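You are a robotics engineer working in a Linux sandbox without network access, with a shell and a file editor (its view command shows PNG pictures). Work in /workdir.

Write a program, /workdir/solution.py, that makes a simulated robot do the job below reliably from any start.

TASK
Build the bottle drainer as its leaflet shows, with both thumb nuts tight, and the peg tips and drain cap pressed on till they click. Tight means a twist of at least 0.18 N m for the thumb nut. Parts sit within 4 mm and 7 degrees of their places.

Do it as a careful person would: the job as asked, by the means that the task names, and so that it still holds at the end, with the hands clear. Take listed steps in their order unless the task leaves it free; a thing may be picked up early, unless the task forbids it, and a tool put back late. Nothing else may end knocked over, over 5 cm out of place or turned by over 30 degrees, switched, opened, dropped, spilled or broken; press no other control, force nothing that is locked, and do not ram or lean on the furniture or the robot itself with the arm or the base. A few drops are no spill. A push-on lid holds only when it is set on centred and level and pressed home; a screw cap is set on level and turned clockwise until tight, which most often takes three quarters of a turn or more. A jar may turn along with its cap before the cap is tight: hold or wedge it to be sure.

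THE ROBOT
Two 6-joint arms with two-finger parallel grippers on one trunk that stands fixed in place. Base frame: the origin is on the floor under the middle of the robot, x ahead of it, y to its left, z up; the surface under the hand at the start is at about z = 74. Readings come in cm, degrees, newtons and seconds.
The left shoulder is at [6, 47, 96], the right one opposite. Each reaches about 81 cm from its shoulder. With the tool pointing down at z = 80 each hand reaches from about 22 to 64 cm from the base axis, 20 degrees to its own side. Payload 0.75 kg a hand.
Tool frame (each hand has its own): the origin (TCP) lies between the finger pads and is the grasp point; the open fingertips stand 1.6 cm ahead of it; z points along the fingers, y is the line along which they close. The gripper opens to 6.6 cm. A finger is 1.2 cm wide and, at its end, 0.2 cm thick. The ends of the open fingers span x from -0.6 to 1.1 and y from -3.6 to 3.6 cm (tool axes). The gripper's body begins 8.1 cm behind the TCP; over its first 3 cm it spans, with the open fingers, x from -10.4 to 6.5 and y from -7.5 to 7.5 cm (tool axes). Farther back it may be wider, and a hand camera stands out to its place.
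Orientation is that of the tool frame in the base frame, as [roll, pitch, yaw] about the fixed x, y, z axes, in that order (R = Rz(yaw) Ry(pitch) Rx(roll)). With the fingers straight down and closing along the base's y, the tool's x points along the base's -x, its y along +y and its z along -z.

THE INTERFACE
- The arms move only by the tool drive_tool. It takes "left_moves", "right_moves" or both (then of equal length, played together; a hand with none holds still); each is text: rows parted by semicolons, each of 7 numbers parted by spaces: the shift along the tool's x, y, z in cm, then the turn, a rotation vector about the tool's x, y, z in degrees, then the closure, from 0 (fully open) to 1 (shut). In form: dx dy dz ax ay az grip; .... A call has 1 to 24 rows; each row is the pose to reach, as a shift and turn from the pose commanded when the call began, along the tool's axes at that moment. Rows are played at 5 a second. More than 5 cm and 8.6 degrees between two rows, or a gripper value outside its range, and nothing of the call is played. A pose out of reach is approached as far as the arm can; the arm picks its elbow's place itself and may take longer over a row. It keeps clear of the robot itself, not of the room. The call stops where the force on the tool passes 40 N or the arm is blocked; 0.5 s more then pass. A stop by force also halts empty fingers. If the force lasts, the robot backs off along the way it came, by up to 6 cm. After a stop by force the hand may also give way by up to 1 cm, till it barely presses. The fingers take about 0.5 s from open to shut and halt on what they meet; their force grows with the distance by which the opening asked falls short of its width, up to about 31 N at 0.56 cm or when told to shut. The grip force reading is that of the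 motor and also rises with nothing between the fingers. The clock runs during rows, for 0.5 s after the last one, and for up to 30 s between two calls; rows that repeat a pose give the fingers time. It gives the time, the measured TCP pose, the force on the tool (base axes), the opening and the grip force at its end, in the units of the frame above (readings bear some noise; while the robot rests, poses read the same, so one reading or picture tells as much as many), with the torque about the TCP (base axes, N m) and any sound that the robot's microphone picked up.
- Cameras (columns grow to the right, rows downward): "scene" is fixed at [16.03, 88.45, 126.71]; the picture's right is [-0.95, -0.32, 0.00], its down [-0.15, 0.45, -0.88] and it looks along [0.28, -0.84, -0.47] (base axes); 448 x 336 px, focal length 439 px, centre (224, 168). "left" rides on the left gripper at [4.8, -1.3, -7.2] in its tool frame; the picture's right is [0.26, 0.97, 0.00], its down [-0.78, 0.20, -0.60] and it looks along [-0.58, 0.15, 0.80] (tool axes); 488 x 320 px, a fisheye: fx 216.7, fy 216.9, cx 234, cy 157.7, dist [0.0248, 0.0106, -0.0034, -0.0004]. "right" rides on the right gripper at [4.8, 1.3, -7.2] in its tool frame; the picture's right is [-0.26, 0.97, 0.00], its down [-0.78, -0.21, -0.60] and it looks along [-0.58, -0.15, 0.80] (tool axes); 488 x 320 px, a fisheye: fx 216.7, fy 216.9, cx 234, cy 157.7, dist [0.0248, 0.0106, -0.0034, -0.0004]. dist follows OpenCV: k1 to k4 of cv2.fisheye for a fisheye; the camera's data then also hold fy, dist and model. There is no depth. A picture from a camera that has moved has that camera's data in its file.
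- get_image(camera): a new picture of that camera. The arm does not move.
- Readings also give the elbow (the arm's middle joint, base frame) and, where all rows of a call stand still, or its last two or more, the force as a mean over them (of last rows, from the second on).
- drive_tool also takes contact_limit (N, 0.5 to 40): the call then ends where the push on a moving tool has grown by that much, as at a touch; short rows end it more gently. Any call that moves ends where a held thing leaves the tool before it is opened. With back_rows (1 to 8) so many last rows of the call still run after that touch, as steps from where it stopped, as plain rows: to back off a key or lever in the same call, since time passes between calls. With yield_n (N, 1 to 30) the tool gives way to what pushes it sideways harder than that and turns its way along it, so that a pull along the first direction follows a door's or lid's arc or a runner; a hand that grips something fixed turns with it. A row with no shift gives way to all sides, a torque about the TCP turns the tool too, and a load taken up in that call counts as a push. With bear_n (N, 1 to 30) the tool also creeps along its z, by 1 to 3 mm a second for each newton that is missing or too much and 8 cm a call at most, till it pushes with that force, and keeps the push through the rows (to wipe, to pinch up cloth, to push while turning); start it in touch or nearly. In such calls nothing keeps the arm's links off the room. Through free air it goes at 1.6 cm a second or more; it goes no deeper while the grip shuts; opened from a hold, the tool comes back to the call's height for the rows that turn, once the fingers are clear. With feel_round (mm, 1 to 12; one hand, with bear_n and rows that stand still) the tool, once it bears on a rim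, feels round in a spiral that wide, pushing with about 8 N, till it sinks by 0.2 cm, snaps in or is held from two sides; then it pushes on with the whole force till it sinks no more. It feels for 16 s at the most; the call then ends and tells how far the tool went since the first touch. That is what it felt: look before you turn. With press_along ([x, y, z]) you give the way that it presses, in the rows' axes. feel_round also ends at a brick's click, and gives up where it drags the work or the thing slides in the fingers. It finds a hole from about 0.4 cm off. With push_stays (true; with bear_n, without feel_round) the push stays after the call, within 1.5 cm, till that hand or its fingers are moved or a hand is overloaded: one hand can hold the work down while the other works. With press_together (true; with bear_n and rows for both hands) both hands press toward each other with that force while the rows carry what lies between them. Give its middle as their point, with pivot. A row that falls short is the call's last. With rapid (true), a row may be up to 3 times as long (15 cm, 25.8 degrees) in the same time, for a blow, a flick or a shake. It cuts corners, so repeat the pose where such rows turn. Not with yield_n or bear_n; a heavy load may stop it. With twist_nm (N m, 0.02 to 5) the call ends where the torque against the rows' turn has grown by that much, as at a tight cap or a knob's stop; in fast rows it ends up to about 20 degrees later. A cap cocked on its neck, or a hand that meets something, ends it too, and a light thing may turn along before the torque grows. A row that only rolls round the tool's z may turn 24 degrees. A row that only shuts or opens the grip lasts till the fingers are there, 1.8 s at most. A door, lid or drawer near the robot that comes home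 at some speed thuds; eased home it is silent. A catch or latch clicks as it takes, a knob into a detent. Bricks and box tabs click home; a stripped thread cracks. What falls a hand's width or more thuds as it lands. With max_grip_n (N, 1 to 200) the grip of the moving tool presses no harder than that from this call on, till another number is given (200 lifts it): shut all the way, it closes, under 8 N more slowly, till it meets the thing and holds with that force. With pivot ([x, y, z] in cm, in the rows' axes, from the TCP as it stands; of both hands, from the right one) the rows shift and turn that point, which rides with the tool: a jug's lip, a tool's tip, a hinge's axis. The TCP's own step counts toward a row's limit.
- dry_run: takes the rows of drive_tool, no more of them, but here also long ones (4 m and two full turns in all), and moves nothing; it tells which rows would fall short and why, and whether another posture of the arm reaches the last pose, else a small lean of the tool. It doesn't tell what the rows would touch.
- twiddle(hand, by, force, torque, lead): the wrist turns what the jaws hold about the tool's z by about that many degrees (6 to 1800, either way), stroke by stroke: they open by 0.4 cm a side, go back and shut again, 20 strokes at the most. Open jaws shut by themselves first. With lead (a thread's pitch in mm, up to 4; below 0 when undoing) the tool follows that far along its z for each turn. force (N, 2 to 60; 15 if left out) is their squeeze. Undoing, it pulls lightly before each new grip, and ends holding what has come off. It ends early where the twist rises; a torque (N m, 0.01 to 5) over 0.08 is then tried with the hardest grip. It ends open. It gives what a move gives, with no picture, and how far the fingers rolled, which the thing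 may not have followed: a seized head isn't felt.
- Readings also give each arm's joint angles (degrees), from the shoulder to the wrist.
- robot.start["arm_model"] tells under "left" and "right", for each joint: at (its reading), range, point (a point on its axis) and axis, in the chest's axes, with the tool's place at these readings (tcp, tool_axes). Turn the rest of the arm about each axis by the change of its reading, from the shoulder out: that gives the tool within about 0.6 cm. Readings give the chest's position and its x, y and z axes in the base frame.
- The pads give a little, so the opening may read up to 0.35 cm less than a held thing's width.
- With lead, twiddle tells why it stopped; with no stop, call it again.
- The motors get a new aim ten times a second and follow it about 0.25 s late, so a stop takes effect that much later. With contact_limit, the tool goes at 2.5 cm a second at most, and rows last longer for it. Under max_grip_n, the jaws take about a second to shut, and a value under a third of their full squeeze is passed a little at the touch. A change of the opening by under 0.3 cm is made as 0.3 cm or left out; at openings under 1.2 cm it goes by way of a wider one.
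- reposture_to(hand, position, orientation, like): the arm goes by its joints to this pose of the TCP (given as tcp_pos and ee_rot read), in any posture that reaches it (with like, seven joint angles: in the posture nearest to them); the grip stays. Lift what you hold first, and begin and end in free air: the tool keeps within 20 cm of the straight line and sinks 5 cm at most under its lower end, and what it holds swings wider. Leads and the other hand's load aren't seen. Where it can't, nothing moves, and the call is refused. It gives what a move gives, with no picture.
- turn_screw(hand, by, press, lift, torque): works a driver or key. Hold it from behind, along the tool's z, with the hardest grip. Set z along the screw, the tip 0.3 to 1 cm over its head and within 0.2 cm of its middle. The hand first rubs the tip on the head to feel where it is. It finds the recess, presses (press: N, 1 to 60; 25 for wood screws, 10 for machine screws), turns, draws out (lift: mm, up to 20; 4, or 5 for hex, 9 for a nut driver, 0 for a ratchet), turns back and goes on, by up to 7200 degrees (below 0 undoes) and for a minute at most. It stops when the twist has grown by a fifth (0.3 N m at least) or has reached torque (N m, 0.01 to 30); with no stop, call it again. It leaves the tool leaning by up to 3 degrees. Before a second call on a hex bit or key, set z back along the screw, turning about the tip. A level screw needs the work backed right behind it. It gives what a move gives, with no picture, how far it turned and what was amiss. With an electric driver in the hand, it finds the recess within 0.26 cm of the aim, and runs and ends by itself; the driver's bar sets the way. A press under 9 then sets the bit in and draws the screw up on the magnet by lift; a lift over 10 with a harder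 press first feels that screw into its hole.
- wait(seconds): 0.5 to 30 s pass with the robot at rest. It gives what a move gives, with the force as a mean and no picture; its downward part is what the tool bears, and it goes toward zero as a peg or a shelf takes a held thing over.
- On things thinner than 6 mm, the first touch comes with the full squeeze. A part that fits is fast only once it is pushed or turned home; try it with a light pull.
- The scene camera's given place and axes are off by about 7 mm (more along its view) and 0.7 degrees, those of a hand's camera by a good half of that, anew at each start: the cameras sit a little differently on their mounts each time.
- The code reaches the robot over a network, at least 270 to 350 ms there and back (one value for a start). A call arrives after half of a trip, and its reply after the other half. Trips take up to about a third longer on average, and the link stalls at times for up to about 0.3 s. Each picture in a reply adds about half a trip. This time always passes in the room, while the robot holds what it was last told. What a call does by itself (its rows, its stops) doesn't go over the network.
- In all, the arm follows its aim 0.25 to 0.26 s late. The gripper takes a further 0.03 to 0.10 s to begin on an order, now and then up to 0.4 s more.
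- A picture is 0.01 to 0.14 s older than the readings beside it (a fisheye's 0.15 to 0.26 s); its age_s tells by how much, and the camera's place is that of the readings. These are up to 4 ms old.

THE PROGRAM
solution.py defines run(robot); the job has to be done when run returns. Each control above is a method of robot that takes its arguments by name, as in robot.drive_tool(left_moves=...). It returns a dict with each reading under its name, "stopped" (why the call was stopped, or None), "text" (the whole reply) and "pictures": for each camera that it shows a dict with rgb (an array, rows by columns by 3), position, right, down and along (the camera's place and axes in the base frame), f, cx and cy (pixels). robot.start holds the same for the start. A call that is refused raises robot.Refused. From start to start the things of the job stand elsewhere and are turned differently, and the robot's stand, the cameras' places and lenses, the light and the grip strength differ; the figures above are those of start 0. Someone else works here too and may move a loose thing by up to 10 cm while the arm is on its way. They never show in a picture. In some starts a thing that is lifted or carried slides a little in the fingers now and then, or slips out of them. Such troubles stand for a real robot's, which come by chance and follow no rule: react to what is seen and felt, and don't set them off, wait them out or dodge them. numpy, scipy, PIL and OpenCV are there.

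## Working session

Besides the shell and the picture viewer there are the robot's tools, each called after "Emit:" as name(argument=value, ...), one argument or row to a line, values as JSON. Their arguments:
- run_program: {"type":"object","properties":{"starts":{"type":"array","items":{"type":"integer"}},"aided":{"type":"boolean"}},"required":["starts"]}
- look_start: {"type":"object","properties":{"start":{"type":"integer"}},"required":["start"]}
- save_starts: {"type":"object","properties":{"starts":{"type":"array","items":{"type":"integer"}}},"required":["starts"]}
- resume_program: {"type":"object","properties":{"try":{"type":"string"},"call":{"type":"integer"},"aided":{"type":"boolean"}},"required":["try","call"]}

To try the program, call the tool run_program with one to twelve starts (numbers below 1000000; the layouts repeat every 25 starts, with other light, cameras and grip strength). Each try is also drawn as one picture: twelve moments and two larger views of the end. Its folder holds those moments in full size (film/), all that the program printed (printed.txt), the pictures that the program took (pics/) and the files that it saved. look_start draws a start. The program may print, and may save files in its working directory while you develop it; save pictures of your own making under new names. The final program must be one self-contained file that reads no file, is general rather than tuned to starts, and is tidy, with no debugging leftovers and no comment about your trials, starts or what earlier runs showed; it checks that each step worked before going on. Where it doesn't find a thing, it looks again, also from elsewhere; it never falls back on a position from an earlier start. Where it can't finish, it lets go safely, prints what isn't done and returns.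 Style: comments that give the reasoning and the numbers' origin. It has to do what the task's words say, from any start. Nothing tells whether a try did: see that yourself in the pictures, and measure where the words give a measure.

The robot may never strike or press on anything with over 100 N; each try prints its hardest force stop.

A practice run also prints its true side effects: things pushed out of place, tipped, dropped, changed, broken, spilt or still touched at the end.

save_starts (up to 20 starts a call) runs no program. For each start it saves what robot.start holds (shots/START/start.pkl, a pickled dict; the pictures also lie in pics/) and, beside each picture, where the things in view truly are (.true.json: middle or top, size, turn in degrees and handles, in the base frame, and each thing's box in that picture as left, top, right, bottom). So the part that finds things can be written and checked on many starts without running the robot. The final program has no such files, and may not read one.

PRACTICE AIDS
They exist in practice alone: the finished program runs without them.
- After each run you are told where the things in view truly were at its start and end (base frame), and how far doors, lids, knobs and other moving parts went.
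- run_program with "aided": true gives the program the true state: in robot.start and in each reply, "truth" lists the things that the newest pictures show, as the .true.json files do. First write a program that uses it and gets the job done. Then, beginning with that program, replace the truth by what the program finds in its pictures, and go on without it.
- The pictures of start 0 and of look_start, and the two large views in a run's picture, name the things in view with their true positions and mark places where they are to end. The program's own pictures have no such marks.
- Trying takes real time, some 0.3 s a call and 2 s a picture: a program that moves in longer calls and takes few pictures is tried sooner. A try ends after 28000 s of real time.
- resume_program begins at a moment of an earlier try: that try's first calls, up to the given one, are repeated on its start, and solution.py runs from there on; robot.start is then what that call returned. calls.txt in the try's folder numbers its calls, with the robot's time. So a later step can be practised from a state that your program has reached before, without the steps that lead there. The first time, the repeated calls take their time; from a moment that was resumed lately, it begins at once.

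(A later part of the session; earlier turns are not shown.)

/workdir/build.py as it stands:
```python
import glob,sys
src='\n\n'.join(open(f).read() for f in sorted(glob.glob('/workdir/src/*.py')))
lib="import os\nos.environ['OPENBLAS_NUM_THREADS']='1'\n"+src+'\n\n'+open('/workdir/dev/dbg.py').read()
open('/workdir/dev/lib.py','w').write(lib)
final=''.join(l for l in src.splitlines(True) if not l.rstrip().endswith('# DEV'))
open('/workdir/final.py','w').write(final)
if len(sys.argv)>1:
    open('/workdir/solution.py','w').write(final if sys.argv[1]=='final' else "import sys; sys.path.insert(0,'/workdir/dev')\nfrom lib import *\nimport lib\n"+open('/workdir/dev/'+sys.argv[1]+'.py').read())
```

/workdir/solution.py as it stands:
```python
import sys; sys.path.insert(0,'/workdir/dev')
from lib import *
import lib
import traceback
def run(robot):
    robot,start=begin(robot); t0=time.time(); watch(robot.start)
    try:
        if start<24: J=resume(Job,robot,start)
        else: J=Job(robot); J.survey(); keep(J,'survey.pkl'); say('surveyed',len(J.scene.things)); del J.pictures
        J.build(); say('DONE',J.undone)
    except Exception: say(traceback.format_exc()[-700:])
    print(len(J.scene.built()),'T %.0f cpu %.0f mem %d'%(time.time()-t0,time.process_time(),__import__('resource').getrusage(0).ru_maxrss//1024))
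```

Emit:
run_program(
  starts=[114,118,125,126,127,128,129,130,131,132,133,134],
  aided=true,
)

```text
start 114: the program ran to its end; ended at 2568 s after 1074 calls; force stops 0; side effects: none; picture: runs/020_start114/film.png
truly, at the start (base frame, cm): drainer base middle [54.9, 2.5, 76.2], turned -91.0 degrees; saucer hoop middle [60.7, 38.7, 78.9], turned -9.0 degrees; bottle peg middle [48.5, -18.5, 80.8], turned -90.0 degrees; saucer hoop middle [60.0, 34.6, 78.9], turned -9.0 degrees; bottle peg middle [48.5, -24.5, 80.8], turned -90.0 degrees; saucer hoop middle [59.3, 30.4, 78.9], turned -9.0 degrees; bottle peg middle [54.5, -18.5, 80.8], turned -90.0 degrees; saucer hoop middle [58.4, 25.2, 78.9], turned -9.0 degrees; bottle peg middle [54.5, -24.5, 80.8], turned -90.0 degrees; square post middle [60.5, -18.5, 82.9], turned -90.0 degrees; square post middle [60.5, -24.5, 82.9], turned -90.0 degrees; cross bar middle [30.2, 5.3, 74.5], turned -88.0 degrees; cutlery box middle [35.5, 24.0, 77.6], turned -170.0 degrees; cutlery divider middle [41.6, 33.9, 79.0], turned -61.0 degrees; peg tip middle [42.6, 22.6, 75.1], turned 177.0 degrees; peg tip middle [68.9, 15.8, 75.1], turned 102.0 degrees
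truly, at the end (base frame, cm): drainer base middle [45.3, 3.0, 76.2], turned -94.0 degrees; saucer hoop middle [43.1, 6.4, 79.5], turned -4.0 degrees; bottle peg middle [39.3, 2.2, 81.4], turned -48.0 degrees; saucer hoop middle [43.4, 10.2, 79.5], turned -4.0 degrees; bottle peg middle [45.8, 1.8, 81.4], turned -97.0 degrees; saucer hoop middle [43.5, 13.1, 79.5], turned -4.0 degrees; bottle peg middle [39.0, -2.8, 81.4], turned -63.0 degrees; saucer hoop middle [43.7, 16.3, 79.5], turned -4.0 degrees; bottle peg middle [45.4, -3.2, 81.4], turned -139.0 degrees; square post middle [53.5, 14.5, 83.5], turned 84.0 degrees; square post middle [51.9, -9.5, 83.5], turned -96.0 degrees; cross bar middle [52.7, 2.5, 90.5], turned -94.0 degrees; cutlery box middle [44.0, -9.2, 78.6], turned -94.0 degrees; cutlery divider middle [44.1, -9.3, 79.9], turned 86.0 degrees; peg tip middle [45.7, 1.8, 87.9], turned -127.0 degrees; peg tip middle [39.3, 2.2, 87.9], turned 130.0 degrees
Trying again: the peg tip is not where it was
21 T 4670 cpu 140 mem 234

start 118: the program ran to its end; ended at 2871 s after 1128 calls; force stops 0; side effects: none; picture: runs/020_start118/film.png
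truly, at the start (base frame, cm): drainer base middle [53.5, 4.5, 76.2], turned -90.0 degrees; saucer hoop middle [59.4, 37.1, 78.9], turned 2.0 degrees; bottle peg middle [49.5, -17.4, 80.8], turned -90.0 degrees; saucer hoop middle [59.5, 32.9, 78.9], turned 2.0 degrees; bottle peg middle [49.5, -23.4, 80.8], turned -90.0 degrees; saucer hoop middle [59.7, 28.7, 78.9], turned 2.0 degrees; bottle peg middle [55.5, -17.4, 80.8], turned -90.0 degrees; saucer hoop middle [59.8, 23.4, 78.9], turned 2.0 degrees; bottle peg middle [55.5, -23.4, 80.8], turned -90.0 degrees; square post middle [61.5, -17.3, 82.9], turned -90.0 degrees; square post middle [61.5, -23.3, 82.9], turned -90.0 degrees; cross bar middle [33.7, 5.8, 74.5], turned 86.0 degrees; cutlery box middle [39.4, 27.4, 77.6], turned 138.0 degrees; cutlery divider middle [45.7, 38.0, 79.0], turned -76.0 degrees; peg tip middle [30.2, 22.3, 75.1], turned -75.0 degrees; peg tip middle [68.7, 13.7, 75.1], turned 178.0 degrees
truly, at the end (base frame, cm): drainer base middle [49.0, 4.3, 76.2], turned -92.0 degrees; saucer hoop middle [46.7, 7.4, 79.5], turned -2.0 degrees; bottle peg middle [49.5, 3.1, 81.4], turned -17.0 degrees; saucer hoop middle [46.8, 11.0, 79.5], turned -2.0 degrees; bottle peg middle [49.3, -1.8, 81.4], turned -34.0 degrees; saucer hoop middle [47.0, 14.4, 79.5], turned -2.0 degrees; bottle peg middle [42.8, -1.6, 81.4], turned -61.0 degrees; saucer hoop middle [47.0, 17.6, 79.5], turned -2.0 degrees; bottle peg middle [43.0, 3.4, 81.4], turned -107.0 degrees; square post middle [56.9, 16.0, 83.5], turned 86.0 degrees; square post middle [56.0, -8.0, 83.5], turned -96.0 degrees; cross bar middle [56.4, 4.1, 90.5], turned 88.0 degrees; cutlery box middle [48.0, -7.9, 78.6], turned -92.0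 degrees; cutlery divider middle [47.9, -8.0, 79.9], turned 88.0 degrees; peg tip middle [42.8, -1.6, 87.9], turned 28.0 degrees; peg tip middle [43.0, 3.4, 87.9], turned -134.0 degrees
21 T 5069 cpu 92 mem 228

start 125: the program ran to its end; ended at 2079 s after 958 calls; force stops 0; side effects: none; picture: runs/020_start125/film.png
truly, at the start (base frame, cm): drainer base middle [49.4, 7.3, 76.2], turned 95.0 degrees; saucer hoop middle [56.4, 44.9, 78.9], turned 0.0 degrees; bottle peg middle [46.4, -16.2, 80.8], turned -90.0 degrees; saucer hoop middle [56.4, 40.7, 78.9], turned 0.0 degrees; bottle peg middle [46.3, -22.2, 80.8], turned -90.0 degrees; saucer hoop middle [56.4, 36.5, 78.9], turned 0.0 degrees; bottle peg middle [52.4, -16.2, 80.8], turned -90.0 degrees; saucer hoop middle [56.5, 31.2, 78.9], turned 0.0 degrees; bottle peg middle [52.3, -22.2, 80.8], turned -90.0 degrees; square post middle [58.4, -16.3, 82.9], turned -90.0 degrees; square post middle [58.3, -22.3, 82.9], turned -90.0 degrees; cross bar middle [26.3, -0.7, 74.5], turned 105.0 degrees; cutlery box middle [35.3, 33.7, 77.6], turned 103.0 degrees; cutlery divider middle [34.7, 43.2, 79.0], turned -104.0 degrees; peg tip middle [31.9, 26.1, 75.1], turned 131.0 degrees; peg tip middle [35.4, 13.7, 75.1], turned 157.0 degrees
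truly, at the end (base frame, cm): drainer base middle [42.5, 6.4, 76.2], turned 93.0 degrees; saucer hoop middle [45.4, -0.3, 79.5], turned 3.0 degrees; bottle peg middle [48.4, 7.9, 81.4], turned -108.0 degrees; saucer hoop middle [45.1, 3.5, 79.5], turned 3.0 degrees; bottle peg middle [48.2, 12.9, 81.4], turned -28.0 degrees; saucer hoop middle [45.5, -3.6, 79.5], turned -177.0 degrees; bottle peg middle [41.6, 12.6, 81.4], turned 2.0 degrees; saucer hoop middle [45.7, -7.1, 79.5], turned 3.0 degrees; bottle peg middle [41.9, 7.6, 81.4], turned 1.0 degrees; square post middle [34.4, 18.0, 83.5], turned 1.0 degrees; square post middle [35.8, -5.9, 83.5], turned 1.0 degrees; cross bar middle [35.1, 6.0, 90.5], turned 93.0 degrees; cutlery box middle [42.4, 18.5, 78.6], turned -87.0 degrees; cutlery divider middle [42.4, 18.5, 79.9], turned 93.0 degrees; peg tip middle [41.9, 7.6, 87.9], turned -136.0 degrees; peg tip middle [48.4, 7.9, 87.9], turned -93.0 degrees
21 T 3595 cpu 71 mem 221

start 126: the program ran to its end; ended at 2817 s after 1145 calls; force stops 0; side effects: none; picture: runs/020_start126/film.png
truly, at the start (base frame, cm): drainer base middle [56.9, 7.3, 76.2], turned -88.0 degrees; saucer hoop middle [61.4, 40.9, 78.9], turned -1.0 degrees; bottle peg middle [50.8, -14.4, 80.8], turned -85.0 degrees; saucer hoop middle [61.3, 36.7, 78.9], turned -1.0 degrees; bottle peg middle [51.3, -20.3, 80.8], turned -85.0 degrees; saucer hoop middle [61.2, 32.5, 78.9], turned -1.0 degrees; bottle peg middle [56.8, -13.9, 80.8], turned -85.0 degrees; saucer hoop middle [61.1, 27.2, 78.9], turned -1.0 degrees; bottle peg middle [57.3, -19.8, 80.8], turned -85.0 degrees; square post middle [62.8, -13.3, 82.9], turned -85.0 degrees; square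 post middle [63.3, -19.3, 82.9], turned -85.0 degrees; cross bar middle [33.7, 14.5, 74.5], turned -97.0 degrees; cutlery box middle [31.8, 35.7, 77.6], turned -57.0 degrees; cutlery divider middle [42.5, 30.1, 79.0], turned -114.0 degrees; peg tip middle [34.2, -4.6, 75.1], turned 95.0 degrees; peg tip middle [49.2, 28.6, 75.1], turned -131.0 degrees
truly, at the end (base frame, cm): drainer base middle [49.3, 6.9, 76.2], turned -91.0 degrees; saucer hoop middle [46.8, 9.9, 79.5], turned -1.0 degrees; bottle peg middle [49.7, 0.6, 81.4], turned -39.0 degrees; saucer hoop middle [46.9, 13.8, 79.5], turned -1.0 degrees; bottle peg middle [49.8, 5.7, 81.4], turned -123.0 degrees; saucer hoop middle [47.0, 17.3, 79.5], turned -1.0 degrees; bottle peg middle [43.3, 0.8, 81.4], turned -75.0 degrees; saucer hoop middle [46.9, 20.7, 79.5], turned -1.0 degrees; bottle peg middle [43.3, 5.8, 81.4], turned -90.0 degrees; square post middle [56.9, 18.8, 83.5], turned 87.0 degrees; square post middle [56.6, -5.2, 83.5], turned -95.0 degrees; cross bar middle [56.8, 6.7, 90.5], turned -91.0 degrees; cutlery box middle [48.7, -5.4, 78.6], turned 90.0 degrees; cutlery divider middle [48.6, -5.4, 79.9], turned -90.0 degrees; peg tip middle [49.7, 0.7, 87.9], turned 93.0 degrees; peg tip middle [49.8, 5.7, 87.9], turned -12.0 degrees
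21 T 5006 cpu 86 mem 225

start 127: the program ran to its end; ended at 2820 s after 1129 calls; force stops 0; side effects: none; picture: runs/020_start127/film.png
truly, at the start (base frame, cm): drainer base middle [58.6, 7.7, 76.2], turned -90.0 degrees; saucer hoop middle [63.6, 42.4, 78.9], turned 24.0 degrees; bottle peg middle [47.9, -14.0, 80.8], turned -88.0 degrees; saucer hoop middle [65.3, 38.6, 78.9], turned 24.0 degrees; bottle peg middle [48.1, -20.0, 80.8], turned -88.0 degrees; saucer hoop middle [67.0, 34.8, 78.9], turned 24.0 degrees; bottle peg middle [53.9, -13.8, 80.8], turned -88.0 degrees; saucer hoop middle [69.2, 30.0, 78.9], turned 24.0 degrees; bottle peg middle [54.1, -19.8, 80.8], turned -88.0 degrees; square post middle [59.9, -13.6, 82.9], turned -88.0 degrees; square post middle [60.1, -19.6, 82.9], turned -88.0 degrees; cross bar middle [37.3, 13.1, 74.5], turned -90.0 degrees; cutlery box middle [47.1, 32.8, 77.6], turned 175.0 degrees; cutlery divider middle [48.6, 42.1, 79.0], turned -112.0 degrees; peg tip middle [44.0, 19.1, 75.1], turned 126.0 degrees; peg tip middle [43.8, 5.0, 75.1], turned -43.0 degrees
truly, at the end (base frame, cm): drainer base middle [51.4, 7.4, 76.2], turned -92.0 degrees; saucer hoop middle [49.1, 11.1, 79.5], turned -2.0 degrees; bottle peg middle [51.9, 6.2, 81.4], turned -35.0 degrees; saucer hoop middle [49.2, 14.4, 79.5], turned -2.0 degrees; bottle peg middle [51.7, 1.2, 81.4], turned -17.0 degrees; saucer hoop middle [49.4, 17.8, 79.5], turned -2.0 degrees; bottle peg middle [45.2, 1.4, 81.4], turned -68.0 degrees; saucer hoop middle [49.5, 21.2, 79.5], turned -2.0 degrees; bottle peg middle [45.4, 6.4, 81.4], turned -109.0 degrees; square post middle [59.3, 19.1, 83.5], turned 84.0 degrees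; square post middle [58.4, -4.9, 83.5], turned -95.0 degrees; cross bar middle [58.9, 7.2, 90.5], turned -93.0 degrees; cutlery box middle [50.5, -4.8, 78.6], turned 88.0 degrees; cutlery divider middle [50.4, -4.8, 79.9], turned -92.0 degrees; peg tip middle [45.2, 1.4, 87.9], turned -26.0 degrees; peg tip middle [45.4, 6.4, 87.9], turned 162.0 degrees
21 T 5046 cpu 93 mem 239

start 128: the program ran to its end; ended at 2957 s after 1183 calls; force stops 0; side effects: none; picture: runs/020_start128/film.png
truly, at the start (base frame, cm): drainer base middle [63.2, -6.3, 76.2], turned -85.0 degrees; saucer hoop middle [61.8, 28.3, 78.9], turned 19.0 degrees; bottle peg middle [47.7, -31.6, 80.8], turned -78.0 degrees; saucer hoop middle [63.1, 24.3, 78.9], turned 19.0 degrees; bottle peg middle [49.0, -37.5, 80.8], turned -78.0 degrees; saucer hoop middle [64.5, 20.3, 78.9], turned 19.0 degrees; bottle peg middle [53.6, -30.3, 80.8], turned -78.0 degrees; saucer hoop middle [66.3, 15.3, 78.9], turned 19.0 degrees; bottle peg middle [54.9, -36.2, 80.8], turned -78.0 degrees; square post middle [59.5, -29.0, 82.9], turned -78.0 degrees; square post middle [60.7, -34.9, 82.9], turned -78.0 degrees; cross bar middle [37.0, 2.1, 74.5], turned -84.0 degrees; cutlery box middle [46.8, 17.3, 77.6], turned 36.0 degrees; cutlery divider middle [44.1, 26.7, 79.0], turned -89.0 degrees; peg tip middle [38.1, 19.0, 75.1], turned -118.0 degrees; peg tip middle [37.2, -22.8, 75.1], turned 60.0 degrees
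truly, at the end (base frame, cm): drainer base middle [52.2, -8.6, 76.2], turned -93.0 degrees; saucer hoop middle [49.9, -5.5, 79.5], turned -3.0 degrees; bottle peg middle [52.7, -9.8, 81.4], turned -19.0 degrees; saucer hoop middle [50.0, -1.9, 79.5], turned -3.0 degrees; bottle peg middle [52.4, -14.8, 81.4], turned -5.0 degrees; saucer hoop middle [50.1, 1.6, 79.5], turned -3.0 degrees; bottle peg middle [45.9, -14.5, 81.4], turned 88.0 degrees; saucer hoop middle [50.4, 4.9, 79.5], turned -2.0 degrees; bottle peg middle [46.1, -9.5, 81.4], turned -137.0 degrees; square post middle [60.2, 3.0, 83.5], turned -6.0 degrees; square post middle [59.0, -20.9, 83.5], turned -96.0 degrees; cross bar middle [59.6, -8.9, 90.5], turned -93.0 degrees; cutlery box middle [51.2, -20.7, 78.6], turned -93.0 degrees; cutlery divider middle [51.3, -20.7, 79.9], turned 87.0 degrees; peg tip middle [52.7, -9.8, 87.9], turned 165.0 degrees; peg tip middle [52.4, -14.8, 87.9], turned -62.0 degrees
Trying again: the cutlery box is not where it was
21 T 5242 cpu 97 mem 221

start 129: the program ran to its end; ended at 2821 s after 1156 calls; force stops 0; side effects: none; picture: runs/020_start129/film.png
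truly, at the start (base frame, cm): drainer base middle [58.6, 5.8, 76.2], turned -91.0 degrees; saucer hoop middle [60.8, 39.4, 78.9], turned 5.0 degrees; bottle peg middle [51.7, -17.4, 80.8], turned -94.0 degrees; saucer hoop middle [61.1, 35.2, 78.9], turned 5.0 degrees; bottle peg middle [51.4, -23.4, 80.8], turned -94.0 degrees; saucer hoop middle [61.5, 31.0, 78.9], turned 5.0 degrees; bottle peg middle [57.7, -17.8, 80.8], turned -94.0 degrees; saucer hoop middle [61.9, 25.8, 78.9], turned 5.0 degrees; bottle peg middle [57.3, -23.8, 80.8], turned -94.0 degrees; square post middle [63.7, -18.2, 82.9], turned -94.0 degrees; square post middle [63.3, -24.2, 82.9], turned -94.0 degrees; cross bar middle [35.0, 0.4, 74.5], turned -93.0 degrees; cutlery box middle [42.2, 28.2, 77.6], turned -88.0 degrees; cutlery divider middle [49.4, 36.4, 79.0], turned -72.0 degrees; peg tip middle [34.2, 29.4, 75.1], turned -90.0 degrees; peg tip middle [51.2, 29.1, 75.1], turned -34.0 degrees
truly, at the end (base frame, cm): drainer base middle [50.1, 4.8, 76.2], turned -93.0 degrees; saucer hoop middle [47.8, 8.0, 79.5], turned -3.0 degrees; bottle peg middle [50.3, -1.4, 81.4], turned -48.0 degrees; saucer hoop middle [47.9, 11.8, 79.5], turned -3.0 degrees; bottle peg middle [50.5, 3.5, 81.4], turned -124.0 degrees; saucer hoop middle [48.1, 15.3, 79.5], turned -3.0 degrees; bottle peg middle [43.8, -1.1, 81.4], turned -78.0 degrees; saucer hoop middle [48.2, 18.6, 79.5], turned -3.0 degrees; bottle peg middle [44.0, 3.9, 81.4], turned -90.0 degrees; square post middle [56.9, -7.6, 83.5], turned -95.0 degrees; square post middle [58.0, 16.4, 83.5], turned 83.0 degrees; cross bar middle [57.5, 4.4, 90.5], turned -92.0 degrees; cutlery box middle [49.0, -7.4, 78.6], turned 87.0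 degrees; cutlery divider middle [49.0, -7.5, 79.9], turned 87.0 degrees; peg tip middle [50.5, 3.5, 87.9], turned 146.0 degrees; peg tip middle [44.0, 3.9, 87.9], turned -36.0 degrees
21 T 5254 cpu 90 mem 230

start 130: the program ran to its end; ended at 2866 s after 1155 calls; force stops 0; side effects: none; picture: runs/020_start130/film.png
truly, at the start (base frame, cm): drainer base middle [58.4, 5.4, 76.2], turned -95.0 degrees; saucer hoop middle [55.7, 39.9, 78.9], turned -4.0 degrees; bottle peg middle [54.2, -18.1, 80.8], turned -114.0 degrees; saucer hoop middle [55.5, 35.7, 78.9], turned -4.0 degrees; bottle peg middle [51.7, -23.6, 80.8], turned -114.0 degrees; saucer hoop middle [55.2, 31.5, 78.9], turned -4.0 degrees; bottle peg middle [59.7, -20.6, 80.8], turned -114.0 degrees; saucer hoop middle [54.8, 26.2, 78.9], turned -4.0 degrees; bottle peg middle [57.2, -26.0, 80.8], turned -114.0 degrees; square post middle [65.1, -23.0, 82.9], turned -114.0 degrees; square post middle [62.7, -28.5, 82.9], turned -114.0 degrees; cross bar middle [32.5, 4.5, 74.5], turned -90.0 degrees; cutlery box middle [33.1, 36.7, 77.6], turned 53.0 degrees; cutlery divider middle [43.7, 30.7, 79.0], turned -105.0 degrees; peg tip middle [43.8, 16.9, 75.1], turned 4.0 degrees; peg tip middle [40.3, 20.7, 75.1], turned 162.0 degrees
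truly, at the end (base frame, cm): drainer base middle [48.0, 4.1, 76.2], turned -96.0 degrees; saucer hoop middle [45.8, 7.4, 79.5], turned -6.0 degrees; bottle peg middle [48.0, -2.1, 81.4], turned -110.0 degrees; saucer hoop middle [46.2, 10.9, 79.5], turned -6.0 degrees; bottle peg middle [48.4, 2.9, 81.4], turned -51.0 degrees; saucer hoop middle [46.6, 14.2, 79.5], turned -6.0 degrees; bottle peg middle [41.4, -1.4, 81.4], turned -82.0 degrees; saucer hoop middle [46.9, 17.5, 79.5], turned -6.0 degrees; bottle peg middle [42.0, 3.6, 81.4], turned -128.0 degrees; square post middle [54.2, -8.5, 83.5], turned 172.0 degrees; square post middle [56.6, 15.3, 83.5], turned 83.0 degrees; cross bar middle [55.3, 3.4, 90.5], turned -96.0 degrees; cutlery box middle [46.4, -8.0, 78.6], turned 84.0 degrees; cutlery divider middle [46.4, -8.1, 79.9], turned -95.0 degrees; peg tip middle [48.4, 2.9, 87.9], turned 11.0 degrees; peg tip middle [42.0, 3.6, 87.9], turned -175.0 degrees
Trying again: the peg tip is not where it was
21 T 5224 cpu 99 mem 231

start 131: the program ran to its end; ended at 2459 s after 1046 calls; force stops 0; side effects: none; picture: runs/020_start131/film.png
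truly, at the start (base frame, cm): drainer base middle [49.3, 13.8, 76.2], turned -89.0 degrees; saucer hoop middle [57.9, 49.6, 78.9], turned 3.0 degrees; bottle peg middle [44.2, -10.4, 80.8], turned -88.0 degrees; saucer hoop middle [58.1, 45.4, 78.9], turned 3.0 degrees; bottle peg middle [44.4, -16.4, 80.8], turned -88.0 degrees; saucer hoop middle [58.4, 41.2, 78.9], turned 3.0 degrees; bottle peg middle [50.2, -10.1, 80.8], turned -88.0 degrees; saucer hoop middle [58.6, 35.9, 78.9], turned 3.0 degrees; bottle peg middle [50.4, -16.1, 80.8], turned -88.0 degrees; square post middle [56.2, -9.9, 82.9], turned -88.0 degrees; square post middle [56.4, -15.9, 82.9], turned -88.0 degrees; cross bar middle [25.3, 9.5, 74.5], turned -87.0 degrees; cutlery box middle [38.3, 37.3, 77.6], turned -71.0 degrees; cutlery divider middle [39.0, 47.4, 79.0], turned -107.0 degrees; peg tip middle [27.4, 47.5, 75.1], turned -139.0 degrees; peg tip middle [29.0, 38.5, 75.1], turned 0.0 degrees
truly, at the end (base frame, cm): drainer base middle [40.0, 12.1, 76.2], turned -84.0 degrees; saucer hoop middle [36.9, 18.7, 79.5], turned 6.0 degrees; bottle peg middle [40.7, 11.0, 81.4], turned -7.0 degrees; saucer hoop middle [36.5, 22.1, 79.5], turned 6.0 degrees; bottle peg middle [34.2, 10.3, 81.4], turned -10.0 degrees; saucer hoop middle [36.1, 25.4, 79.5], turned 6.0 degrees; bottle peg middle [34.7, 5.3, 81.4], turned -40.0 degrees; saucer hoop middle [37.2, 15.5, 79.5], turned 6.0 degrees; bottle peg middle [41.2, 6.0, 81.4], turned -115.0 degrees; square post middle [46.2, 24.9, 83.5], turned 93.0 degrees; square post middle [48.6, 0.9, 83.5], turned -87.0 degrees; cross bar middle [47.3, 12.9, 90.5], turned 96.0 degrees; cutlery box middle [40.8, -0.1, 78.6], turned -85.0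 degrees; cutlery divider middle [40.8, -0.1, 79.9], turned -85.0 degrees; peg tip middle [40.7, 11.0, 87.9], turned 63.0 degrees; peg tip middle [34.7, 5.4, 87.9], turned -173.0 degrees
Trying again: the thumb nut was not gripped
21 T 4552 cpu 93 mem 253

start 132: the program ran to its end; ended at 2760 s after 1089 calls; force stops 0; side effects: none; picture: runs/020_start132/film.png
truly, at the start (base frame, cm): drainer base middle [50.3, 3.4, 76.2], turned -97.0 degrees; saucer hoop middle [54.7, 40.0, 78.9], turned 1.0 degrees; bottle peg middle [54.6, -21.7, 80.8], turned -86.0 degrees; saucer hoop middle [54.7, 35.8, 78.9], turned 1.0 degrees; bottle peg middle [55.0, -27.7, 80.8], turned -86.0 degrees; saucer hoop middle [54.8, 31.6, 78.9], turned 1.0 degrees; bottle peg middle [60.6, -21.3, 80.8], turned -86.0 degrees; saucer hoop middle [54.8, 26.4, 78.9], turned 1.0 degrees; bottle peg middle [61.0, -27.3, 80.8], turned -86.0 degrees; square post middle [66.6, -20.9, 82.9], turned -86.0 degrees; square post middle [67.0, -26.9, 82.9], turned -86.0 degrees; cross bar middle [33.6, 9.0, 74.5], turned -88.0 degrees; cutlery box middle [33.3, 32.3, 77.6], turned -108.0 degrees; cutlery divider middle [44.1, 30.9, 79.0], turned -88.0 degrees; peg tip middle [28.0, 15.4, 75.1], turned 99.0 degrees; peg tip middle [29.3, 21.6, 75.1], turned -68.0 degrees
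truly, at the end (base frame, cm): drainer base middle [49.3, 3.9, 76.2], turned -99.0 degrees; saucer hoop middle [47.9, 10.8, 79.5], turned -9.0 degrees; bottle peg middle [49.6, 2.6, 81.4], turned -41.0 degrees; saucer hoop middle [48.4, 13.9, 79.5], turned -9.0 degrees; bottle peg middle [43.2, 3.6, 81.4], turned -24.0 degrees; saucer hoop middle [48.9, 17.3, 79.5], turned -9.0 degrees; bottle peg middle [42.4, -1.3, 81.4], turned -42.0 degrees; saucer hoop middle [47.4, 7.8, 79.5], turned -9.0 degrees; bottle peg middle [48.8, -2.3, 81.4], turned -113.0 degrees; square post middle [58.5, 14.6, 83.5], turned 78.0 degrees; square post middle [54.7, -9.1, 83.5], turned -13.0 degrees; cross bar middle [56.6, 2.8, 90.5], turned -99.0 degrees; cutlery box middle [46.8, -8.2, 78.6], turned -99.0 degrees; cutlery divider middle [46.8, -8.2, 79.9], turned -99.0 degrees; peg tip middle [48.8, -2.3, 87.9], turned 179.0 degrees; peg tip middle [49.6, 2.6, 87.9], turned -169.0 degrees
21 T 4952 cpu 81 mem 229

start 133: the program ran to its end; ended at 2072 s after 977 calls; force stops 0; side effects: none; picture: runs/020_start133/film.png
truly, at the start (base frame, cm): drainer base middle [57.8, 3.6, 76.2], turned 98.0 degrees; saucer hoop middle [56.8, 40.4, 78.9], turned -1.0 degrees; bottle peg middle [52.8, -18.9, 80.8], turned -107.0 degrees; saucer hoop middle [56.7, 36.2, 78.9], turned -1.0 degrees; bottle peg middle [51.1, -24.7, 80.8], turned -107.0 degrees; saucer hoop middle [56.7, 32.0, 78.9], turned -1.0 degrees; bottle peg middle [58.5, -20.7, 80.8], turned -107.0 degrees; saucer hoop middle [56.6, 26.7, 78.9], turned -1.0 degrees; bottle peg middle [56.8, -26.4, 80.8], turned -107.0 degrees; square post middle [64.3, -22.4, 82.9], turned -107.0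 degrees; square post middle [62.6, -28.1, 82.9], turned -107.0 degrees; cross bar middle [29.6, 9.4, 74.5], turned -91.0 degrees; cutlery box middle [39.9, 26.9, 77.6], turned -86.0 degrees; cutlery divider middle [38.3, 38.6, 79.0], turned -97.0 degrees; peg tip middle [40.0, 20.4, 75.1], turned 140.0 degrees; peg tip middle [40.4, -5.0, 75.1], turned -163.0 degrees
truly, at the end (base frame, cm): drainer base middle [46.2, 2.4, 76.2], turned 96.0 degrees; saucer hoop middle [49.0, -0.3, 79.5], turned -174.0 degrees; bottle peg middle [52.1, 4.2, 81.4], turned -38.0 degrees; saucer hoop middle [49.4, -4.2, 79.5], turned -174.0 degrees; bottle peg middle [51.6, 9.2, 81.4], turned -120.0 degrees; saucer hoop middle [49.7, -7.7, 79.5], turned -174.0 degrees; bottle peg middle [45.1, 8.6, 81.4], turned -5.0 degrees; saucer hoop middle [50.0, -10.4, 79.5], turned 6.0 degrees; bottle peg middle [45.6, 3.6, 81.4], turned -7.0 degrees; square post middle [40.0, -10.2, 83.5], turned 4.0 degrees; square post middle [37.7, 13.6, 83.5], turned 3.0 degrees; cross bar middle [38.9, 1.7, 90.5], turned 96.0 degrees; cutlery box middle [45.6, 14.6, 78.6], turned 96.0 degrees; cutlery divider middle [45.6, 14.5, 79.9], turned 96.0 degrees; peg tip middle [45.1, 8.6, 87.9], turned 161.0 degrees; peg tip middle [45.6, 3.6, 87.9], turned 22.0 degrees
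21 T 3636 cpu 74 mem 226

start 134: the program ran to its end; ended at 2253 s after 1000 calls; force stops 0; side effects: none; picture: runs/020_start134/film.png
truly, at the start (base frame, cm): drainer base middle [48.3, -0.7, 76.2], turned -89.0 degrees; saucer hoop middle [58.0, 35.4, 78.9], turned -2.0 degrees; bottle peg middle [43.6, -23.4, 80.8], turned -110.0 degrees; saucer hoop middle [57.8, 31.2, 78.9], turned -2.0 degrees; bottle peg middle [41.6, -29.1, 80.8], turned -110.0 degrees; saucer hoop middle [57.7, 27.0, 78.9], turned -2.0 degrees; bottle peg middle [49.3, -25.4, 80.8], turned -110.0 degrees; saucer hoop middle [57.4, 21.7, 78.9], turned -2.0 degrees; bottle peg middle [47.3, -31.1, 80.8], turned -110.0 degrees; square post middle [54.9, -27.5, 82.9], turned -110.0 degrees; square post middle [52.9, -33.1, 82.9], turned -110.0 degrees; cross bar middle [28.2, -6.4, 74.5], turned 99.0 degrees; cutlery box middle [39.4, 22.8, 77.6], turned -39.0 degrees; cutlery divider middle [44.2, 33.0, 79.0], turned -72.0 degrees; peg tip middle [31.8, 11.5, 75.1], turned -8.0 degrees; peg tip middle [29.6, 21.1, 75.1], turned -169.0 degrees
truly, at the end (base frame, cm): drainer base middle [43.8, -0.7, 76.2], turned -90.0 degrees; saucer hoop middle [41.3, 2.4, 79.5], turned 0.0 degrees; bottle peg middle [37.8, -1.8, 81.4], turned -44.0 degrees; saucer hoop middle [41.3, 5.7, 79.5], turned 0.0 degrees; bottle peg middle [44.3, -6.8, 81.4], turned -90.0 degrees; saucer hoop middle [41.3, 9.1, 79.5], turned 0.0 degrees; bottle peg middle [37.8, -6.9, 81.4], turned 44.0 degrees; saucer hoop middle [41.3, 13.1, 79.5], turned 0.0 degrees; bottle peg middle [44.3, -1.8, 81.4], turned 165.0 degrees; square post middle [51.2, 11.4, 83.5], turned -3.0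 degrees; square post middle [51.2, -12.7, 83.5], turned -92.0 degrees; cross bar middle [51.2, -0.7, 90.5], turned 90.0 degrees; cutlery box middle [43.2, -12.9, 78.6], turned -90.0 degrees; cutlery divider middle [43.1, -13.0, 79.9], turned 90.0 degrees; peg tip middle [44.3, -6.8, 87.9], turned 173.0 degrees; peg tip middle [37.8, -6.9, 87.9], turned 72.0 degrees
21 T 4102 cpu 96 mem 291
```

```bash
cd /workdir && ls && ls runs | tail -30 && grep -n -i "not gripped" -B12 -A12 runs/020_start131/out.txt | cut -c1-220 | head -80
```

```text
build.py
dev
ed.py
final.py
lg.sh
lint.py
mont.py
o0
o1
o2
o3
o4
o5
o6
o7
pics
pm.py
runs
sb.py
sh.py
shots
sm.py
solution.py
src
st.py
start0
t1.py
t10.py
t11.py
t12.py
t13.py
t14.py
t15.py
t16.py
t17.py
t18.py
t19.py
t2.py
t20.py
t21.py
t22.py
t23.py
t24.py
t25.py
t26.py
t3.py
t4.py
t40.py
t41.py
t42.py
t42b.py
t43.py
t44.py
t45.py
t46.py
t47.py
t48.py
t49.py
t5.py
t50.py
t51.py
t52.py
t53.py
t54.py
t55.py
t56.py
t57.py
t6.py
t7.py
t8.py
t9.py
tb.sh
tdrift.py
tdz.py
th.py
ti.py
tlift.py
tn.py
tn2.py
tslide.py
tsw.py
tt.py
tt2.py
ttr.py
v
018_start81
018_start82
018_start83
018_start84
018_start94
018_start95
019_start110
019_start111
019_start112
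019_start113
019_start114
019_start115
019_start116
019_start117
019_start118
019_start121
019_start122
019_start123
020_start114
020_start118
020_start125
020_start126
020_start127
020_start128
020_start129
020_start130
020_start131
020_start132
020_start133
020_start134
1-[78 192s c17] surveyed 24
2-[80 205s c18] #1 take peg tip base [54] share 0.80 off [ 0.04 -0.02 -0.01  0.    0.   -0.  ]
3-[83 211s c18] gripped 1.74 [ 0.14 -0.07  0.13]
4-[90 227s c19] #2 take thumb nut base [69] share 0.64 off [ 0.1   0.04 -0.01 -0.    0.   -0.  ]
5-[93 233s c19] gripped 2.67 [ 0.03  0.05 -0.03]
6-[101 257s c20] #3 take thumb nut base [0] share 0.65 off [ 0.04 -0.03  0.01  0.   -0.    0.  ]
7:[104 262s c20] TROUBLE set_up the thumb nut was not gripped ['set_up', 'slide_base', 'fetch', 'take', 'grip']
8-[125 314s c21] looked again [32.83 24.43 74.  ] []
9-[128 325s c22] #4 take thumb nut base [0] share 0.75 off [ 0.13  0.1  -0.01 -0.    0.   -0.  ]
10-[131 330s c22] gripped 2.58 [ 0.08  0.03 -0.08]
11-[139 354s c23] #5 take base base [59] share 0.60 off [-0.   -0.01  0.    0.    0.   -0.05]
12-[142 360s c23] gripped 2.03 [ 0.01  0.02 -0.08]
13-[143 364s c23] TRUTH drainer base [45.3 13.4 76.2] tilt 0 yaw -87.00 hand 6
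14-[144 367s c23] TRUTH drainer base [40.4 12.2 76.2] tilt 0 yaw -84.00 hand 6
15-[152 385s c23] slid [39.46 11.04] [40.7  11.81] -88.20 [array([ 40.7 ,  11.81, -88.2 ]), array([ 40.37,  12.21, -83.56])]
16-[152 385s c23] ===== drain cap R5 1.13
17-[154 392s c23] #6 take drain cap base [0] share 0.60 off [ 0.03  0.04  0.    0.   -0.   -0.  ]
18-[157 397s c24] gripped 2.26 [ 0.19 -0.11  0.03]
19-[165 419s c24] #7 sight drain cap base [58, 54] 2 share 0.55 unsure 0.050 off [ 0.1   0.01  0.    0.1   0.92 -0.  ]
```

```bash
cd /workdir && python build.py final && python lint.py; wc solution.py; grep -n -i "DEV\|truth\|import \|open(" solution.py | head -30; cp solution.py o7/solution021.py; sed -n 1,140p solution.py
```

```text
unused def run
undefined set()
  2422  17189 131641 solution.py
12:from collections import namedtuple
13:from functools import lru_cache, partial
14:from itertools import product
16:import cv2
17:import numpy as np
18:from scipy import ndimage
19:from scipy.spatial.transform import Rotation
"""Builds the bottle drainer in the leaflet's order: drain cap, posts, cross bar, thumb nuts, cutlery box, divider,
saucer hoops, bottle pegs and peg tips.

The arms are soft and their readings are some degrees off, so the hands' cameras guide all fine work:
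- Each picture that shows the base also calibrates the arm that took it, since the base's shape is known.
- A survey finds the parts by their colours in plan views, and then fits their edges.
- A planner picks for each part an arm and a grasp, with a hand-over where one arm cannot reach both ends.
- Before a part goes in, both cameras measure how it stands to its seat.
- A step is checked by the grip's width, the depth reached, a click, the twist or a picture. If it fails, the hands
  withdraw, look at the scene again and try anew.
"""
from collections import namedtuple
from functools import lru_cache, partial
from itertools import product

import cv2
import numpy as np
from scipy import ndimage
from scipy.spatial.transform import Rotation

TABLE = 74.0  # from the robot's description; the calibration makes this plane the table
EX, EZ = np.eye(3)[::2]
inv = np.linalg.inv


class Failed(Exception):
    """A step did not work; the caller may try it another way."""


# ---------------------------------------------------------------- geometry
# Lengths are in cm, angles in degrees. A pose is a 4 x 4 matrix; most helpers also take stacks of them.

def norm(v):
    return np.sqrt(np.einsum('...i,...i', v, v))


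def unit(v):
    return v / (norm(v)[..., None] + 1e-12)


def wrap(angle, period=360):
    return (angle + period / 2) % period - period / 2


def heading(v):
    return np.degrees(np.arctan2(v[..., 1], v[..., 0]))


def between(a, b):
    return np.degrees(np.arccos(np.clip((unit(a) * unit(b)).sum(-1), -1, 1)))


def shift(*v):
    """The pose that only shifts, by one vector or by its three components."""
    v = np.asarray(v[0], float) if len(v) == 1 else np.stack(np.broadcast_arrays(*v), -1)
    T = np.tile(np.eye(4), v.shape[:-1] + (1, 1))
    T[..., :3, 3] = v
    return T


def turn(axis, angle):
    """The pose that only turns, about 'x', 'y' or 'z'."""
    i, j = {'x': (1, 2), 'y': (2, 0), 'z': (0, 1)}[axis]
    c, s = np.cos(np.radians(angle)), np.sin(np.radians(angle))
    T = np.tile(np.eye(4), np.shape(angle) + (1, 1))
    T[..., i, i], T[..., i, j], T[..., j, i], T[..., j, j] = c, -s, s, c
    return T


def pose(v):
    """The pose for six numbers: a shift and a rotation vector."""
    v = np.asarray(v, float)
    T = shift(v[..., :3])
    T[..., :3, :3] = Rotation.from_rotvec(np.radians(v[..., 3:]).reshape(-1, 3)).as_matrix().reshape(
        v.shape[:-1] + (3, 3))
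    return T


def six(T):
    """The six numbers of a pose."""
    w = Rotation.from_matrix(T[..., :3, :3].reshape(-1, 3, 3)).as_rotvec(degrees=True)
    return np.concatenate([T[..., :3, 3], w.reshape(T.shape[:-2] + (3,))], -1)


def apply(T, points):
    """Points (n x 3) carried by a pose, or by each pose of a stack."""
    points = np.asarray(points, float)
    if points.ndim == 1:
        return T[..., :3, :3] @ points + T[..., :3, 3]
    return points @ np.swapaxes(T[..., :3, :3], -1, -2) + T[..., None, :3, 3]


def flat(x, y, yaw=0, height=0):
    """An upright pose on or over the table."""
    return shift(x, y, TABLE + height) @ turn('z', yaw)


def righted(direction, point):
    """The least turn about a point that makes a direction point up."""
    return shift(point) @ pose(np.r_[0, 0, 0, between(direction, EZ) * unit(np.cross(direction, EZ))]) @ shift(-point)


def erect(T):
    """The turn that stands a slightly leaning part upright about the middle of a rack's hole, 1 cm over its foot."""
    return righted(T[:3, 2] if T[2, 2] > 0.93 else EZ, apply(T, EZ))


def attitude(tilt, azimuth, roll):
    """The tool leaning from straight down towards an azimuth; without roll its camera is on the near side."""
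    return turn('z', azimuth) @ turn('y', 180 - tilt) @ turn('z', roll)


def grid(*axes):
    """All combinations of the given values, one array for each axis."""
    return [a.ravel() for a in np.meshgrid(*axes, indexing='ij')]


# ---------------------------------------------------------------- the arms
# Link lengths and joint ranges are those of robot.start["arm_model"], the ranges less a margin. The elbow
# keeps away from the stretched arm (11 degrees) and the wrist from the straight one, where it would spin.
UPPER_ARM, FOREARM, HAND_LENGTH = np.array([5.955, 0, 30.0]), 30.0, 19.97
JOINT_LOW, JOINT_HIGH = np.array([-100, -60, 33, -168, 11, -170]), np.array([100, 69, 150, 168, 122, 170])
OPENING = 6.6
# A joint at rest is off its command by a sag, per unit of load(), and by its friction against the way it
# last went; beyond the motor the link bends a little more. All three were measured on these arms (degrees).
SAG = np.array([0, 1.3, 0.42, 0.3, 0.3, 0])
FRICTION = np.array([0.14, 1.08, 0.38, 0.1, 0.22, 0.2])
FLEX = np.array([0, 0.1, 0.45, 0.2, 0, 0])
STIFFNESS = np.array([370, 370, 370, 300, 300, 100])  # N cm for each degree off the command, from pushes on the table
LEVERS = np.array([1.1, 1.1, 0.7, 0.4, 0.45, 0.25])  # about the cm that a degree of each joint moves the hand


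def span(a, b):
    return norm((a - b) * LEVERS)


def spaced(path, rows):
    """One set of angles for each row along a path, given how many rows each of its stretches should take."""
    rows = np.r_[0, np.cumsum(rows + 1e-6)]
    at = np.linspace(0, rows[-1], int(rows[-1]) + 2)[1:]
```

```bash
cd /workdir && grep -h "TROUBLE" runs/020_start*/out.txt | cut -c1-200; ls runs/020_start131; sed -n 95,110p runs/020_start131/calls.txt | cut -c1-260
```

```text
[994 2351s c130] TROUBLE fit the peg tip is not where it was ['fit', 'fetch', 'take']
[807 2104s c54] TROUBLE fit the cutlery box is not where it was ['fit', 'fetch', 'take']
[116 300s c25] TROUBLE set_up the peg tip is not where it was ['set_up', 'slide_base', 'fetch', 'take']
[104 262s c20] TROUBLE set_up the thumb nut was not gripped ['set_up', 'slide_base', 'fetch', 'take', 'grip']
calls.txt
fail104.pkl
film
film.png
look125.pkl
out.txt
pics
printed.txt
solution.py
spy.pkl
survey.pkl
tr
95 239.8 s drive_tool
96 241.7 s drive_tool
97 243.1 s drive_tool
98 245.6 s drive_tool
99 251.6 s drive_tool
100 256.9 s drive_tool
101 257.3 s get_image
102 259.1 s drive_tool
103 261.1 s drive_tool
104 262.5 s drive_tool
105 263.8 s drive_tool
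106 265.0 s drive_tool
107 270.4 s drive_tool
108 271.6 s drive_tool
109 275.5 s drive_tool
110 275.8 s get_image
```

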